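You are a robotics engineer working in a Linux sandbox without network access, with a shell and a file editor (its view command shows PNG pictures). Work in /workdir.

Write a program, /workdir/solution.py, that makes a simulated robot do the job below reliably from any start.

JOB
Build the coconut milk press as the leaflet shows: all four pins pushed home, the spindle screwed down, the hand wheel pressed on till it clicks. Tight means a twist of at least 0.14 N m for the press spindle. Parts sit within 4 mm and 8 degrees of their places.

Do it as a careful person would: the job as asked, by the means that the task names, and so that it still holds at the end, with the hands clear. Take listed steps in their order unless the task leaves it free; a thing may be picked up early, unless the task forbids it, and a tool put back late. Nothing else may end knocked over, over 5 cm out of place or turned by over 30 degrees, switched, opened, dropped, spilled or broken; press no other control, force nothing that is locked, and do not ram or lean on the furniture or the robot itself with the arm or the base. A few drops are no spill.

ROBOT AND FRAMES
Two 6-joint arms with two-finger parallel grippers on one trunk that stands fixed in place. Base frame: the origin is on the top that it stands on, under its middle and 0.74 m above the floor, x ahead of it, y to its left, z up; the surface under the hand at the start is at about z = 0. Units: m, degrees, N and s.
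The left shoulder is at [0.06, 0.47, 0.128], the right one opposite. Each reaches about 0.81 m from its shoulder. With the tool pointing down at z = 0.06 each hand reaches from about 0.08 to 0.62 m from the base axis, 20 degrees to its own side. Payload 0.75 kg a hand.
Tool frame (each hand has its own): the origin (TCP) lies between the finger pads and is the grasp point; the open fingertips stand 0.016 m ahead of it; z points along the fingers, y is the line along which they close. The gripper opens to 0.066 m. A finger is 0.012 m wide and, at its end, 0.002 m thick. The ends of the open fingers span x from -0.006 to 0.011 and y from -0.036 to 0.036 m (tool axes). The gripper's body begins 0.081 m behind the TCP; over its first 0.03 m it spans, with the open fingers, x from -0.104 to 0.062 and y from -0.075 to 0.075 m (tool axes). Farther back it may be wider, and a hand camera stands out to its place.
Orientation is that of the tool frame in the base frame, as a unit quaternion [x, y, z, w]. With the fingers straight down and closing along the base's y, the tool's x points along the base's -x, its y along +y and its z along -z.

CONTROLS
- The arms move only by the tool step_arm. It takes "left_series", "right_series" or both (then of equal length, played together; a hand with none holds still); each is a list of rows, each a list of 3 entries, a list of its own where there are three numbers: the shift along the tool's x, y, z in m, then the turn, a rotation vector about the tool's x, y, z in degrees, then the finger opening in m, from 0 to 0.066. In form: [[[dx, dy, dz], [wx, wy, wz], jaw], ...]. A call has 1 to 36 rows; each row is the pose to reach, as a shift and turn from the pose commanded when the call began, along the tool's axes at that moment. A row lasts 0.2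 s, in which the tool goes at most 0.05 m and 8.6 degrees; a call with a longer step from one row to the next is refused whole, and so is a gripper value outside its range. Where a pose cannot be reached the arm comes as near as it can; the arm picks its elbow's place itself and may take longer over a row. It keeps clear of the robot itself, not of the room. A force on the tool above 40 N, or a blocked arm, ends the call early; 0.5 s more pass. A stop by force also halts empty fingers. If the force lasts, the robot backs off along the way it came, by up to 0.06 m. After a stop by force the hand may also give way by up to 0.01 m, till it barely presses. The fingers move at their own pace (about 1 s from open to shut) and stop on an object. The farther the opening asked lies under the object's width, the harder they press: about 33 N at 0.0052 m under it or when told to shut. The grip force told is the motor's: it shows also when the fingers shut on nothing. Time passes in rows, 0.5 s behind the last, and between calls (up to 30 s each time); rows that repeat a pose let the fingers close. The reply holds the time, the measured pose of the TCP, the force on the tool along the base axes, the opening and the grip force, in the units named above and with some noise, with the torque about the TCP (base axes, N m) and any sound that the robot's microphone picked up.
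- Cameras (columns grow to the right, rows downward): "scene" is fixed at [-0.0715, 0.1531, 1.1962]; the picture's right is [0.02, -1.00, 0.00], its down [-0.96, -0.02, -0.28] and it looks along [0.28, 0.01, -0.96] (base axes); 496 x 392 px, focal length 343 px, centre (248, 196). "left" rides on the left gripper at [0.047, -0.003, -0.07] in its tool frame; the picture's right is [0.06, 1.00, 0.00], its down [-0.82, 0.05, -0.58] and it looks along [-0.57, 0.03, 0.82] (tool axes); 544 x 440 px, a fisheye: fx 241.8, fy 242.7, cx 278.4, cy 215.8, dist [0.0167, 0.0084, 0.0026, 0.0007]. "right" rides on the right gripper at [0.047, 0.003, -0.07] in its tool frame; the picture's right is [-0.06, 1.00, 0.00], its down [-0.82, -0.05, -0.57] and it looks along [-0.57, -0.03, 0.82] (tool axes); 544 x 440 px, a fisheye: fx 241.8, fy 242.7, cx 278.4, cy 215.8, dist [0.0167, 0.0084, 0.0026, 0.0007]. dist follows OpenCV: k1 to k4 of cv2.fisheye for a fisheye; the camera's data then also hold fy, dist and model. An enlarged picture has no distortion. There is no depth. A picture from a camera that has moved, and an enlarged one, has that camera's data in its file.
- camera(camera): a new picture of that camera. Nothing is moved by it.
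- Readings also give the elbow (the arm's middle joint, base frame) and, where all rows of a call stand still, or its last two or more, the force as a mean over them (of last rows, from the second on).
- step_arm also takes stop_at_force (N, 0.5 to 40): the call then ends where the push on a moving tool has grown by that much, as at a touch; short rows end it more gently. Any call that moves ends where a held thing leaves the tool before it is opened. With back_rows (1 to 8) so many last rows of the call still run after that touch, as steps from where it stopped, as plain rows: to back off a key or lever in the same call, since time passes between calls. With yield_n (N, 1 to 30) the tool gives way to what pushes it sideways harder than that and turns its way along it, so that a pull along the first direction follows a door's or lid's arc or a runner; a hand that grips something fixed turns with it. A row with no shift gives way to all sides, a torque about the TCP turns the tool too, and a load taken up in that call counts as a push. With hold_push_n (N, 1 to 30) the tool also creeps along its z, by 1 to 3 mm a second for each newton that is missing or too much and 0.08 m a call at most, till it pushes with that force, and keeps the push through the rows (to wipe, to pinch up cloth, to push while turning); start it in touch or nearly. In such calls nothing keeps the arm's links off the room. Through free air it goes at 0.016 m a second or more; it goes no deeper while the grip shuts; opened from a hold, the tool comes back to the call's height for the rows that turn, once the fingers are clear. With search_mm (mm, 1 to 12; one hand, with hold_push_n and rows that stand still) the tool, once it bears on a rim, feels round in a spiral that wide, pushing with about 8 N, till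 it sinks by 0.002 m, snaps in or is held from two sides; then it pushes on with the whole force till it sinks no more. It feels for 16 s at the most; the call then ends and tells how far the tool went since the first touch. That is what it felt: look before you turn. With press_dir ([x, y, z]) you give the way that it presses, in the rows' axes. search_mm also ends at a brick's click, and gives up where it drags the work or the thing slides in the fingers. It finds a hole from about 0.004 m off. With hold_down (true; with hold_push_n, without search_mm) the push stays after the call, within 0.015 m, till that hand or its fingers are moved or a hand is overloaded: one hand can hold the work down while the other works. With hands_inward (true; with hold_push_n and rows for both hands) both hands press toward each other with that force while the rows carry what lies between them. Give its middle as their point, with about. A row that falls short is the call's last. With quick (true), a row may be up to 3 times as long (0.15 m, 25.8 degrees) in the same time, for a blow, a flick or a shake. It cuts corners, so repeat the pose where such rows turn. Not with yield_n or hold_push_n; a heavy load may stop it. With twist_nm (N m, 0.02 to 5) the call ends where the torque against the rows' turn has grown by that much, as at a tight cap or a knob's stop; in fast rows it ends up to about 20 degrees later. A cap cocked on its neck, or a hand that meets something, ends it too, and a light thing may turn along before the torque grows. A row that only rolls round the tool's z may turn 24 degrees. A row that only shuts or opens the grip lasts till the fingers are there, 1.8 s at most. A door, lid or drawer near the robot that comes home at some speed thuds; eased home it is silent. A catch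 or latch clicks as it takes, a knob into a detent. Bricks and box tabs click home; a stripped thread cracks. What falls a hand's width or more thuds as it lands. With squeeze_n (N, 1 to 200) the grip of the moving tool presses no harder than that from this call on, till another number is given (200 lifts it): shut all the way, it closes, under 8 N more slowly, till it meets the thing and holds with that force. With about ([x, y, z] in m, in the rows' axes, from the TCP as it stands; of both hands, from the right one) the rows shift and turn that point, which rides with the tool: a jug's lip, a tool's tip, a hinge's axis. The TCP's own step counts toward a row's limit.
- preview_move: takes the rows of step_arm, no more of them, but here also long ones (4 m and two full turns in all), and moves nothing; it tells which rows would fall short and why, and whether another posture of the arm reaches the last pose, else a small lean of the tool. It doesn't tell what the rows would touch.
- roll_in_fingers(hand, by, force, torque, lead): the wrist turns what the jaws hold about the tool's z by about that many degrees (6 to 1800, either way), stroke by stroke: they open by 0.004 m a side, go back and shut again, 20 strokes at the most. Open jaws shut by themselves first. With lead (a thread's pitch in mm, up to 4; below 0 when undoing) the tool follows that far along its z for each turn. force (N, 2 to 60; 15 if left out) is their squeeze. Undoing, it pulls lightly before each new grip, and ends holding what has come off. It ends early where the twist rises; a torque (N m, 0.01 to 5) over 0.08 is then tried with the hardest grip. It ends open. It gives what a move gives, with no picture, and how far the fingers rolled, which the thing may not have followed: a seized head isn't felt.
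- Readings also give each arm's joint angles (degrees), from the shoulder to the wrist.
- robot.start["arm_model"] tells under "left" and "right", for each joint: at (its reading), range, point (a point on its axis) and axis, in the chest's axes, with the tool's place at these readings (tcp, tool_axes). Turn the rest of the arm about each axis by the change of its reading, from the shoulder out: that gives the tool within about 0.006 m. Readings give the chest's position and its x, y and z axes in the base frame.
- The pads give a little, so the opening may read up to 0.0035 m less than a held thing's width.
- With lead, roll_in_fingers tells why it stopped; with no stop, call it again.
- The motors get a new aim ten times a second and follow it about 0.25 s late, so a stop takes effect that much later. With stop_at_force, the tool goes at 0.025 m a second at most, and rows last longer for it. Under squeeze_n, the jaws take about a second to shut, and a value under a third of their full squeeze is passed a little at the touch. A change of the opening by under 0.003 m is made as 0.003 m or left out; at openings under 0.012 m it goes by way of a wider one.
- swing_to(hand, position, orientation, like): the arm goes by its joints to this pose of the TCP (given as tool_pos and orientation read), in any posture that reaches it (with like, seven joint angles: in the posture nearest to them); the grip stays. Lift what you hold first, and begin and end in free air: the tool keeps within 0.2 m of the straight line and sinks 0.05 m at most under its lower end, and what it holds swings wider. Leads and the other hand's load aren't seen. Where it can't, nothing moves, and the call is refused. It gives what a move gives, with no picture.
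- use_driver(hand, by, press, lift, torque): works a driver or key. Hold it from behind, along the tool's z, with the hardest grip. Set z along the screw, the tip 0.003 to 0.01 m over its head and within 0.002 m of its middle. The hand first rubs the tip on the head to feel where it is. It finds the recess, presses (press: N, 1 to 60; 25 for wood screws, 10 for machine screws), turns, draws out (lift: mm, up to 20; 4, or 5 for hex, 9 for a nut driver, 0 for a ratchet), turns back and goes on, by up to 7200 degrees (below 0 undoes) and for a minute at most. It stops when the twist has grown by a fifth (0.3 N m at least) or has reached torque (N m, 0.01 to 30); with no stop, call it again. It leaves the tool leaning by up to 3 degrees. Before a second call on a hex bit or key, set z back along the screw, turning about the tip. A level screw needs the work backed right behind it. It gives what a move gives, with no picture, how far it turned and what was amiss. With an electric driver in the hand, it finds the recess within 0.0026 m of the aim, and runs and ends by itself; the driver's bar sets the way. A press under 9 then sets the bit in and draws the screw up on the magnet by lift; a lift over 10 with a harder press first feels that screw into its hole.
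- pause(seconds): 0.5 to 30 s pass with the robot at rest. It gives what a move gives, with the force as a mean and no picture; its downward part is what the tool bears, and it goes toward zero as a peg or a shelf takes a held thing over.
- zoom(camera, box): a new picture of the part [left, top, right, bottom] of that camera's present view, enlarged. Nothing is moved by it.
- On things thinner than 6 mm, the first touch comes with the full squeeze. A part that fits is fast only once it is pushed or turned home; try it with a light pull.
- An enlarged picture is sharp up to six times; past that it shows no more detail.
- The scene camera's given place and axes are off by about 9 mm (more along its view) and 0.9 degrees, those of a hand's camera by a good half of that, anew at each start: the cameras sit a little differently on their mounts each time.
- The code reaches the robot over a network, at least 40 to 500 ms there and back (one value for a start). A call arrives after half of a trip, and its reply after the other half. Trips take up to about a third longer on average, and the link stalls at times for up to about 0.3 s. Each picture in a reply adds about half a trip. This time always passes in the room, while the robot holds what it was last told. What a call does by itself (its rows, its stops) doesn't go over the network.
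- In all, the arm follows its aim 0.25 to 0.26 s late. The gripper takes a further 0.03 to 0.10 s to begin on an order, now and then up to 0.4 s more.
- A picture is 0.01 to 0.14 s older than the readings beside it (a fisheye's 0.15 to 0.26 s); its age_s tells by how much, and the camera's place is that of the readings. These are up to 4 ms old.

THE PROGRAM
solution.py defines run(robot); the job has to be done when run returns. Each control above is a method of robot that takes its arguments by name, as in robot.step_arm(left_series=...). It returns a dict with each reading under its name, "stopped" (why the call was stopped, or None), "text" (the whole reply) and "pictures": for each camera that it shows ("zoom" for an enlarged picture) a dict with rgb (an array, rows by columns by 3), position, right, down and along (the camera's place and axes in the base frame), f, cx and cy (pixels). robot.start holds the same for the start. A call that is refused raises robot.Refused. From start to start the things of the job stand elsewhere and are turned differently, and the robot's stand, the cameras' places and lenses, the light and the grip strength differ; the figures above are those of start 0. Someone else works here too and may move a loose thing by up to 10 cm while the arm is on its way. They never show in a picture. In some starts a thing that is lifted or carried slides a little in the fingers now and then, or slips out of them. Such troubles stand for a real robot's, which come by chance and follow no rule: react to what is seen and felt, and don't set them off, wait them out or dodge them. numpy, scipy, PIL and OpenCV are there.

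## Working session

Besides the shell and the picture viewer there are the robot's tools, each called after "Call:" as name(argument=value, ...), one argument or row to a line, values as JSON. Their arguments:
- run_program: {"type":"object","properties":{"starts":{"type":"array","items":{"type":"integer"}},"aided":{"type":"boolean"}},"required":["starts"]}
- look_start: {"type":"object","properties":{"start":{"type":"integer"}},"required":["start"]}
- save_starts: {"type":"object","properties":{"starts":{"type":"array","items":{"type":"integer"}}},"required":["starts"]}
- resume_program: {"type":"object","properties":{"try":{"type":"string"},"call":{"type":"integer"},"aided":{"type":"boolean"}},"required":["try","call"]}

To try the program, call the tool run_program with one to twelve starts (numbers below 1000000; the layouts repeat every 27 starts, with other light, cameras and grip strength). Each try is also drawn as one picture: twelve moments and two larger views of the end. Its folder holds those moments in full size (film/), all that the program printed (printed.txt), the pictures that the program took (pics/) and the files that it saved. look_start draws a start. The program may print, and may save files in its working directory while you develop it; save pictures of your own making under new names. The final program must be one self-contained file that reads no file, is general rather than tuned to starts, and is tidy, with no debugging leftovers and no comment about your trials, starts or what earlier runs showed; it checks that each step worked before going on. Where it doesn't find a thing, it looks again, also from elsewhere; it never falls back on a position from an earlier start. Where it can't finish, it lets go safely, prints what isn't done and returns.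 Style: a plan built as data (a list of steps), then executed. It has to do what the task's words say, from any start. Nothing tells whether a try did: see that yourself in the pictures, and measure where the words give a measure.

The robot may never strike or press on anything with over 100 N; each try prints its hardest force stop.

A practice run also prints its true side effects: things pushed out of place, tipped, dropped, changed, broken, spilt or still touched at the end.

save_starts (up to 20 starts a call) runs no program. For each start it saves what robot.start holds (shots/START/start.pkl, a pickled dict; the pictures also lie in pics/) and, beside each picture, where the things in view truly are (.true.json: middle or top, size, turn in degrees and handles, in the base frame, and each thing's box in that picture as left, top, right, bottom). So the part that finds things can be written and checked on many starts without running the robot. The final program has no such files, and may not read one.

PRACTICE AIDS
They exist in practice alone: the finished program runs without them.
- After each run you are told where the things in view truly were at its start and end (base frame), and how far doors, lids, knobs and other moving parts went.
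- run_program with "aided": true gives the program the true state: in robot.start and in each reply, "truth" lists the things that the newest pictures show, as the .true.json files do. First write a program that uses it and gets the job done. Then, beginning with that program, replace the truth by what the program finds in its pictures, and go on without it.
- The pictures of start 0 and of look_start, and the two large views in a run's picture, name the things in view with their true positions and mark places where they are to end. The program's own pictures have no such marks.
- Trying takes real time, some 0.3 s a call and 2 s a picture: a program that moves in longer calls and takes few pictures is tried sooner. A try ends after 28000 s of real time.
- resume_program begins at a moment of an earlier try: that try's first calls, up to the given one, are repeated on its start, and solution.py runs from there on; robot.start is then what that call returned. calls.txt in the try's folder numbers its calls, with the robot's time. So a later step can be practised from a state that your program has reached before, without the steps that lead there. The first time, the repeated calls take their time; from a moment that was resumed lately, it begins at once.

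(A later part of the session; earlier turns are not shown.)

View /tmp/a.png

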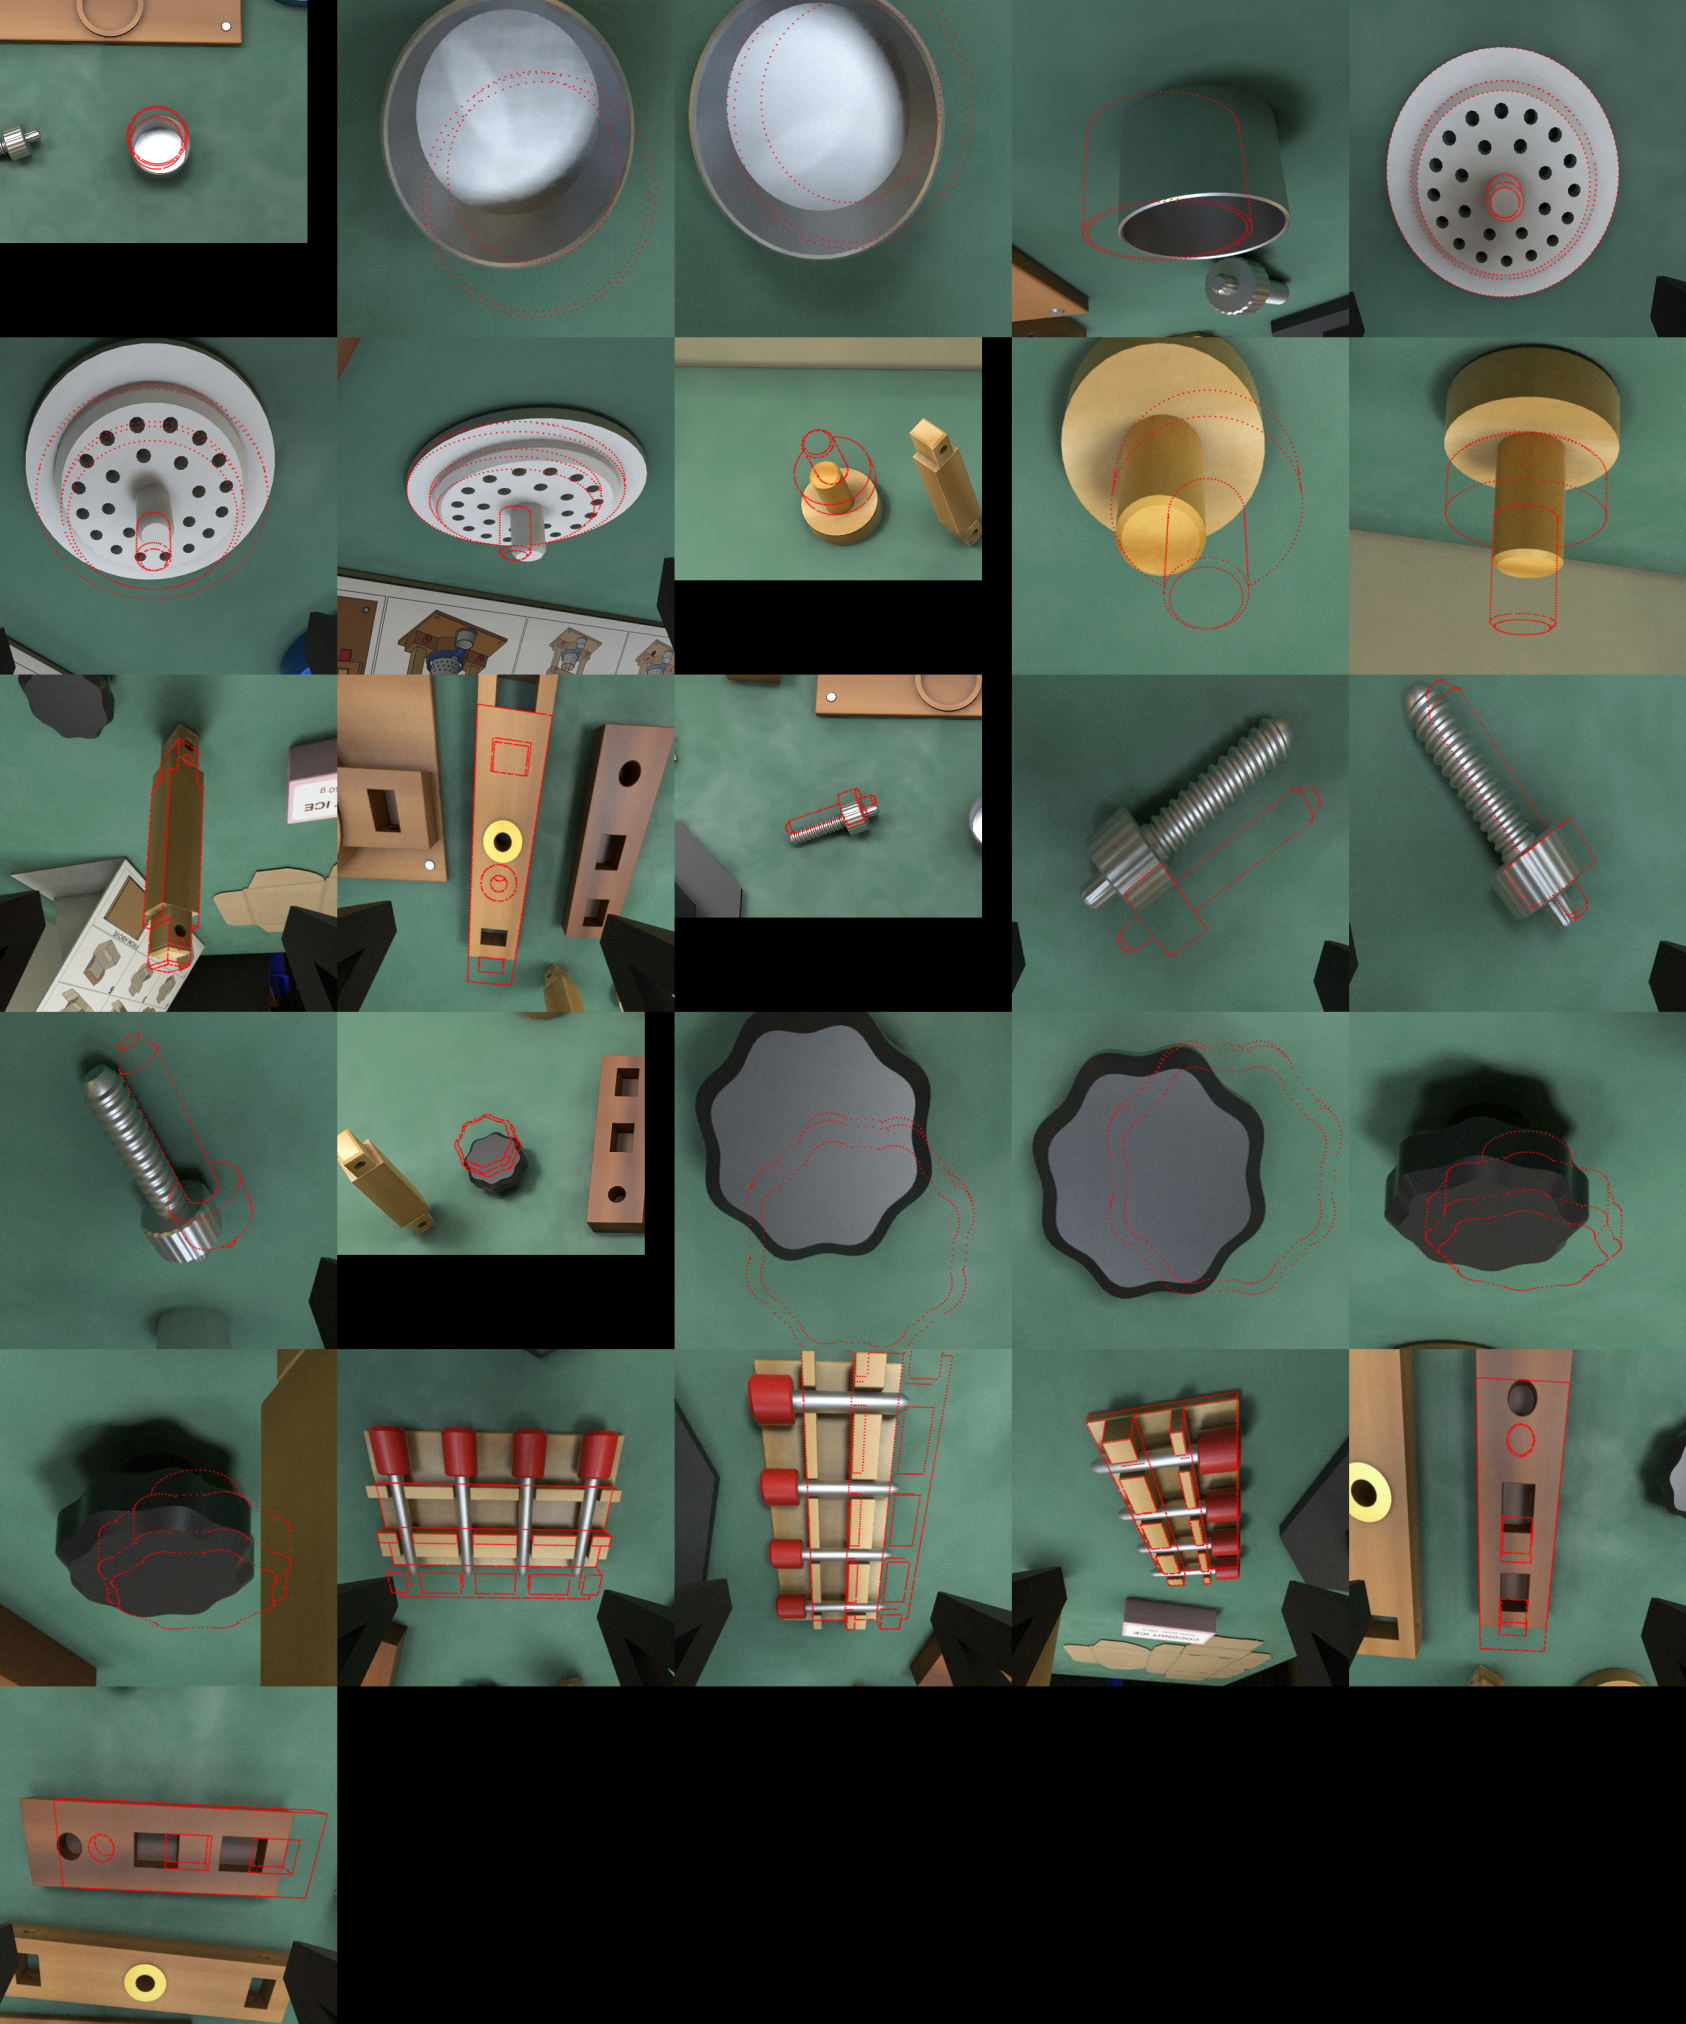

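```bash
cd /workdir && ls -la && wc -l src/* exp/*
```

```text
total 52
drwxr-xr-x  9 agent agent 4096 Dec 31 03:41 .
drwxr-xr-x 22 root  root  4096 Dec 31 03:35 ..
drwxr-xr-x  2 agent agent 4096 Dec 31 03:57 data
drwxr-xr-x  2 agent agent 4096 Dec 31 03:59 exp
-rw-r--r--  1 agent agent  807 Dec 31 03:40 mont.py
drwxr-xr-x  2 agent agent 4096 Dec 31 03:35 pics
drwxr-xr-x 10 agent agent 4096 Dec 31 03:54 runs
drwxr-xr-x 22 agent agent 4096 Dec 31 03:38 shots
-rw-r--r--  1 agent agent 5832 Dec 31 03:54 solution.py
drwxr-xr-x  2 agent agent 4096 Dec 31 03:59 src
drwxr-xr-x  3 agent agent 4096 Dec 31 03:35 start0
  108 src/a_geom.py
  175 src/b_shapes.py
   56 src/c_parts.py
  220 src/d_vision.py
   18 exp/dev.py
   48 exp/e1.py
   48 exp/e2.py
   29 exp/e3.py
   22 exp/fit_base.py
   69 exp/fit_parts.py
  181 exp/fw.py
   72 exp/lib0.py
 1046 total
```

```bash
cd /workdir && cat src/a_geom.py src/b_shapes.py src/c_parts.py
```

```text
import numpy as np
import cv2
from scipy.spatial.transform import Rotation

MM = 0.001
EX, EY, EZ = np.eye(3)


# ---------------------------------------------------------------- frames

def rot(vector):
    """The rotation matrix of a rotation vector in radians."""
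    return cv2.Rodrigues(np.asarray(vector, float))[0]


def rotvec(matrix):
    return Rotation.from_matrix(matrix[:3, :3]).as_rotvec()


def frame(rotation=None, place=(0, 0, 0)):
    result = np.eye(4)
    if rotation is not None:
        result[:3, :3] = rotation
    result[:3, 3] = place
    return result


def shift(x=0.0, y=0.0, z=0.0):
    return frame(None, (x, y, z))


def turn(axis, degrees):
    return frame(rot(np.asarray(axis, float) * np.radians(degrees)))


def twist(six):
    """The frame of a shift (m) and a rotation vector (radians)."""
    return frame(rot(six[3:6]), six[:3])


def untwist(pose):
    return np.r_[pose[:3, 3], rotvec(pose)]


def inv(pose):
    return frame(pose[:3, :3].T, -pose[:3, :3].T @ pose[:3, 3])


def carry(pose, points):
    return np.asarray(points, float) @ pose[:3, :3].T + pose[:3, 3]


def unit(vector):
    vector = np.asarray(vector, float)
    return vector / (np.linalg.norm(vector, axis=-1, keepdims=True) + 1e-12)


def norm(vector):
    return float(np.linalg.norm(vector))


def angle(a, b):
    """The angle between two directions in degrees."""
    return float(np.degrees(np.arccos(np.clip(unit(a) @ unit(b), -1, 1))))


def wrap(degrees, period=360.0):
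    return (degrees + period / 2) % period - period / 2


def heading(vector):
    return float(np.degrees(np.arctan2(vector[1], vector[0])))


def swing(a, b):
    """The shortest rotation that takes direction a to direction b."""
    axis = np.cross(unit(a), unit(b))
    if norm(axis) < 1e-9:
        axis = np.cross(a, EX if abs(unit(a)[0]) < 0.9 else EY)
    return rot(unit(axis) * np.radians(angle(a, b)))


def blend(a, b, part):
    return frame(a[:3, :3] @ rot(rotvec(inv(a) @ b) * part), a[:3, 3] + (b[:3, 3] - a[:3, 3]) * part)


def gap(a, b):
    """How far two frames lie apart: metres and degrees."""
    return norm(a[:3, 3] - b[:3, 3]), float(np.degrees(norm(rotvec(inv(a) @ b))))


def skew(v):
    return np.array([[0, -v[2], v[1]], [v[2], 0, -v[0]], [-v[1], v[0], 0]], float)


def adjoint(pose):
    """Turns a small twist in the frame `pose` into the same twist in its parent frame."""
    r = pose[:3, :3]
    return np.block([[r, skew(pose[:3, 3]) @ r], [np.zeros((3, 3)), r]])


def doubt(millimetres, degrees, axes=None):
    """The covariance of a pose from its deviations along and about `axes` (its own if None)."""
    cov = np.diag(np.r_[np.ones(3) * millimetres * MM, np.ones(3) * np.radians(degrees)] ** 2)
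    if axes is None:
        return cov
    a = adjoint(frame(axes[:3, :3]))
    return a @ cov @ a.T


# ---------------------------------------------------------------- solids (drawn in millimetres)

(TABLE, WOOD, PINE, TEAK, BRASS, BLUE, WHITE, RED, BLACK, STEEL, FINGER, ROBOT) = range(12)
COLOURS = np.array([(75, 120, 95), (190, 138, 88), (215, 170, 105), (140, 95, 75), (245, 220, 110),
                    (60, 100, 200), (200, 200, 205), (180, 40, 40), (70, 70, 74), (190, 190, 195),
                    (35, 35, 32), (45, 45, 48)], float)
PITCH = 1.2 * MM


def along(a, b):
    """Evenly spaced points on a line, with their tangents."""
    count = max(2, int(round(norm(b - a) / PITCH)))
    return a + np.outer((np.arange(count) + 0.5) / count, b - a), np.tile(unit(b - a), (count, 1))


class Solid:
    """A convex piece that runs from one counter-clockwise outline to another."""

    def __init__(self, low, high, rounded):
        self.low, self.high, self.rounded = low, high, rounded
        corners = np.vstack([low, high])
        self.middle = corners.mean(0)
        self.radius = np.linalg.norm(corners - self.middle, axis=1).max()
        run = np.roll(low, -1, 0) - low + np.roll(high, -1, 0) - high
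        self.sides = unit(np.cross(run, high - low + np.roll(high - low, -1, 0)))
        self.axis = unit(np.cross(run[0], run[1]))
        self.normals = np.vstack([self.sides[::3] if rounded else self.sides, -self.axis, self.axis])
        self.offsets = (corners @ self.normals.T).max(0)

    def moved(self, pose):
        return Solid(carry(pose, self.low), carry(pose, self.high), self.rounded)

    def at(self, x=0.0, y=0.0, z=0.0):
        return self.moved(shift(x * MM, y * MM, z * MM))

    def creases(self):
        rims = (self.low, self.high)
        if self.rounded:
            return [(rim, unit(np.roll(rim, -1, 0) - np.roll(rim, 1, 0))) for rim in rims]
        lines = [(rim, np.roll(rim, -1, 0)) for rim in rims] + [rims]
        return [along(a, b) for starts, ends in lines for a, b in zip(starts, ends)]

    def horizon(self, eye):
        """The lines along which a round side turns away from the eye."""
        if not self.rounded:
            return []
        facing = ((eye - self.low) * self.sides).sum(1) > 0
        return [along(self.low[i], self.high[i]) for i in np.flatnonzero(facing != np.roll(facing, 1))]

    def span(self, eye, rays, grow):
        """Where rays enter and leave it, and through which of its planes."""
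        slope = rays @ self.normals.T
        slope[np.abs(slope) < 1e-9] = 1e-9
        reach = (self.offsets + grow - self.normals @ eye) / slope
        entry, leave = np.where(slope < 0, reach, -9.0), np.where(slope > 0, reach, 9.0)
        i, j, rows = entry.argmax(1), leave.argmin(1), np.arange(len(rays))
        return entry[rows, i], leave[rows, j], i, j

    def near(self, eye, rays):
        to = self.middle - eye
        return to @ to - (rays @ to) ** 2 < (self.radius + 2 * MM) ** 2

    def outside(self, points):
        return (points @ self.normals.T - self.offsets).max(1)


def loft(low, high, z0, z1, rounded=False):
    return Solid(np.c_[low, np.full(len(low), z0)] * MM, np.c_[high, np.full(len(high), z1)] * MM, rounded)


def oblong(x0, x1, y0, y1):
    return np.array([[x0, y0], [x1, y0], [x1, y1], [x0, y1]], float)


def box(x0, x1, y0, y1, z0, z1):
    return loft(oblong(x0, x1, y0, y1), oblong(x0, x1, y0, y1), z0, z1)


def cone(r0, r1, z0, z1, lean=0.0):
    count = 3 * int(12 + 0.8 * max(r0, r1))
    angles = np.arange(count) * 2 * np.pi / count
    ring = np.c_[np.cos(angles), np.sin(angles)]
    return loft(ring * r0, ring * r1 + (lean, 0), z0, z1, True)


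def rod(radius, z0, z1):
    return cone(radius, radius, z0, z1)


def cross_bore(radius, x0, x1, y, z):
    return rod(radius, x0, x1).moved(turn(EY, 90)).at(0, y, z)


class Shape:
    """Convex pieces of given materials, less convex holes with the light that reaches into them."""

    def __init__(self, pieces, holes=()):
        self.materials, self.pieces = zip(*pieces)
        self.light, self.holes = zip(*holes) if holes else ((), ())
        corners = np.vstack([np.vstack([s.low, s.high]) for s in self.pieces])
        self.corners = corners
        self.middle = (corners.min(0) + corners.max(0)) / 2
        self.radius = np.linalg.norm(corners - self.middle, axis=1).max()
        self.known_creases = None

    def inside(self, points):
        def within(solids):
            hit = np.zeros(len(points), bool)
            for solid in solids:
                close = np.flatnonzero(((points - solid.middle) ** 2).sum(1) < (solid.radius + MM) ** 2)
                hit[close] |= solid.outside(points[close]) <= 1e-9
            return hit
        return within(self.pieces) & ~within(self.holes)

    def creases(self):
        """Those edges of the pieces and holes that are edges of the whole."""
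        if self.known_creases is None:
            points, tangents = map(np.vstack, zip(*[c for s in self.pieces + self.holes for c in s.creases()]))
            u = unit(np.cross(tangents, (0.31, 0.57, 0.76)))
            v = np.cross(tangents, u)
            filled = sum(self.inside(points + 0.7 * MM * (u * np.cos(a) + v * np.sin(a))).astype(int)
                         for a in (np.arange(32) + 0.5) * np.pi / 16)
            keep = (filled > 2) & (filled < 30) & (np.abs(filled - 16) > 2)
            self.known_creases = points[keep], tangents[keep]
        return self.known_creases

    def edges(self, eye):
        lines = [self.creases()] + [line for s in self.pieces for line in s.horizon(eye)]
        return tuple(map(np.vstack, zip(*lines)))

    def cast(self, eye, rays, grow=0.0):
        """Depth, material, normal and light where unit rays from the eye first meet it."""
        count = len(rays)
        depth, material = np.full(count, np.inf), np.zeros(count, int)
        normal, light = np.zeros((count, 3)), np.ones(count)
        gaps = []
        for hole, lit in zip(self.holes, self.light):
            i = np.flatnonzero(hole.near(eye, rays))
            if len(i):
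                t0, t1, plane = np.full(count, 9.0), np.full(count, -9.0), np.zeros(count, int)
                t0[i], t1[i], _, plane[i] = hole.span(eye, rays[i], 1e-6 - grow)
                gaps.append((t0, t1, -hole.normals[plane], lit))
        for piece, stuff in zip(self.pieces, self.materials):
            i = np.flatnonzero(piece.near(eye, rays))
            if not len(i):
                continue
            t0, t1, plane, _ = piece.span(eye, rays[i], grow)
            met = (t0 < t1) & (t0 > 0) & (t0 < depth[i])
            i, t0, t1, face, lit = i[met], t0[met], t1[met], piece.normals[plane[met]], np.ones(met.sum())
            for h0, h1, wall, dim in gaps * 2:
                through = (h0[i] <= t0) & (t0 < h1[i])
                t0[through], face[through], lit[through] = h1[i[through]], wall[i[through]], dim
            met = (t0 < t1) & (t0 < depth[i])
            i = i[met]
            depth[i], material[i], normal[i], light[i] = t0[met], stuff, face[met], lit[met]
        return depth, material, normal, light


def render(eye, rays, bodies, grow=0.0):
    """Depth, material and expected colour along rays through (shape, pose) bodies on the bench."""
    depth = np.full(len(rays), np.inf)
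    material, up, light = np.full(len(rays), TABLE), np.ones(len(rays)), np.ones(len(rays))
    for shape, pose in bodies:
        to = carry(pose, shape.middle) - eye
        i = np.flatnonzero(to @ to - (rays @ to) ** 2 < (shape.radius + 2 * MM) ** 2)
        if len(i):
            d, m, n, lit = shape.cast(carry(inv(pose), eye), rays[i] @ pose[:3, :3], grow)
            met = d < depth[i]
            i = i[met]
            depth[i], material[i], up[i], light[i] = d[met], m[met], n[met] @ pose[2, :3], lit[met]
    colour = COLOURS[material] * (light * np.clip(0.45 + 0.55 * up, 0.3, 1))[:, None]
    colour[(material == STEEL) & (up < 0.9)] = np.nan
    return depth, material, colour


# ---------------------------------------------------------------- the kit

PLATE = 8.0
BLOCK_TOP = PLATE + 36
POST_Y = 90.0
CUP_X = -93.0


def joint_holes(z0, z1, pin_z, light):
    """The two mortises of the base or the beam, each with its cross bore."""
    holes = []
    for y in (-POST_Y, POST_Y):
        holes += [(light, box(-13.45, 13.45, y - 9.45, y + 9.45, z0, z1)),
                  (0.4, cross_bore(4.35, -25, -13.45, y, pin_z)), (0.4, cross_bore(4.35, 13.45, 25, y, pin_z))]
    return holes


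def tenon(tip, shoulder):
    full, cut, way = oblong(-13, 13, -9, 9), oblong(-11, 11, -7, 7), np.sign(shoulder - tip)
    chamfer = loft(cut, full, tip, tip + 2) if way > 0 else loft(full, cut, tip - 2, tip)
    return [(PINE, chamfer), (PINE, box(-13, 13, -9, 9, *sorted((tip + 2 * way, shoulder))))]


def lobes():
    lobe = (rod(7.3, 16, 26.4).at(20.7), cone(7.3, 6.3, 26.4, 30, -2.9).at(20.7))
    return [(BLACK, piece.moved(turn(EZ, 45 * k))) for k in range(8) for piece in lobe]


BASE = Shape([(WOOD, box(-127.5, 61, -124, 124, 0, PLATE)), (WOOD, box(-24.9, 24.9, -119.8, 119.8, PLATE, BLOCK_TOP)),
              (WOOD, rod(57.9, PLATE, PLATE + 41.2)), (WOOD, rod(31.4, PLATE, PLATE + 5.3).at(CUP_X))]
             + [(STEEL, rod(3.75, PLATE, PLATE + 1.8).at(x, y)) for x in (-112, 46) for y in (-110, 110)],
             [(0.9, rod(53.35, PLATE + 36.2, PLATE + 41.2)), (0.9, rod(26.4, PLATE, PLATE + 5.3).at(CUP_X))]
             + joint_holes(PLATE, BLOCK_TOP, PLATE + 21.3, 0.4))
CUP = Shape([(STEEL, cone(25, 27, 0, 34))], [(1.0, cone(23.5, 25.45, 1.5, 34))])
PAN = Shape([(BLUE, rod(52, 0, 22)), (BLUE, box(-83.5, -47.6, -12.85, 12.85, 5, 17.7))],
            [(0.9, rod(48.9, 6.8, 22)), (0.9, box(-83.5, -40, -10.4, 10.4, 6.5, 22))])
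DISC = Shape([(WHITE, cone(44, 45.5, 0, 1.5)), (WHITE, rod(45.5, 1.5, 5)), (WHITE, rod(36, 5, 8)),
              (WHITE, cone(36, 33, 8, 11)), (WHITE, rod(6.5, 11, 28.5)), (WHITE, cone(6.5, 5, 28.5, 30))])
SLEEVE = Shape([(STEEL, rod(39.5, 0, 58))], [(0.7, rod(36.45, 0, 58))])
PLUNGER = Shape([(PINE, cone(33, 35, 0, 2)), (PINE, rod(35, 2, 21)), (PINE, rod(14, 21, 68)),
                 (PINE, cone(14, 12, 68, 70))])
UPRIGHT = Shape([(PINE, box(-13, 13, -14.9, 14.9, 30, 142))] + tenon(0, 30) + tenon(172, 142),
                [(0.4, cross_bore(4.3, -13, 13, 0, z)) for z in (15, 157)])
BEAM = Shape([(WOOD, box(-25, 25, -115, 115, 0, 29.8)), (BRASS, rod(16, 29.8, 32))],
             [(0.2, rod(7.3, 0, 32))] + joint_holes(0, 29.8, 15, 0.5))
PIN = Shape([(RED, rod(9, 0, 18.5)), (STEEL, rod(3.9, 18.5, 70)), (STEEL, cone(3.9, 1.6, 70, 76))])
SPINDLE = Shape([(STEEL, cone(3.3, 6, 0, 5)), (STEEL, rod(6.3, 5, 56)), (STEEL, rod(14.8, 56, 72.5)),
                 (STEEL, rod(4.6, 72.5, 83.5)), (STEEL, cone(4.6, 3, 83.5, 86))])
WHEEL = Shape([(BLACK, rod(13, 0, 16)), (BLACK, rod(25.7, 16, 26.4)), (BLACK, cone(25.7, 22.1, 26.4, 30))] + lobes())
HOLDER = Shape([(TEAK, box(-82, 82, -24.9, 24.9, 0, 28))],
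               [(0.5, rod(7.9, 5, 28).at(-55))] + [(0.5, box(x - 14.2, x + 14.2, -10.1, 10.1, 5, 28)) for x in (0, 55)])
REST = Shape([(PINE, box(0, 72, -70, 70, 0, 4)), (PINE, box(24, 29.5, -70, 70, 4, 19)),
              (PINE, box(48, 62, -70, 70, 4, 19))],
             [(0.6, box(23, 63, y - 4.8, y + 4.8, 10, 19)) for y in (-54, -18, 18, 54)])
```

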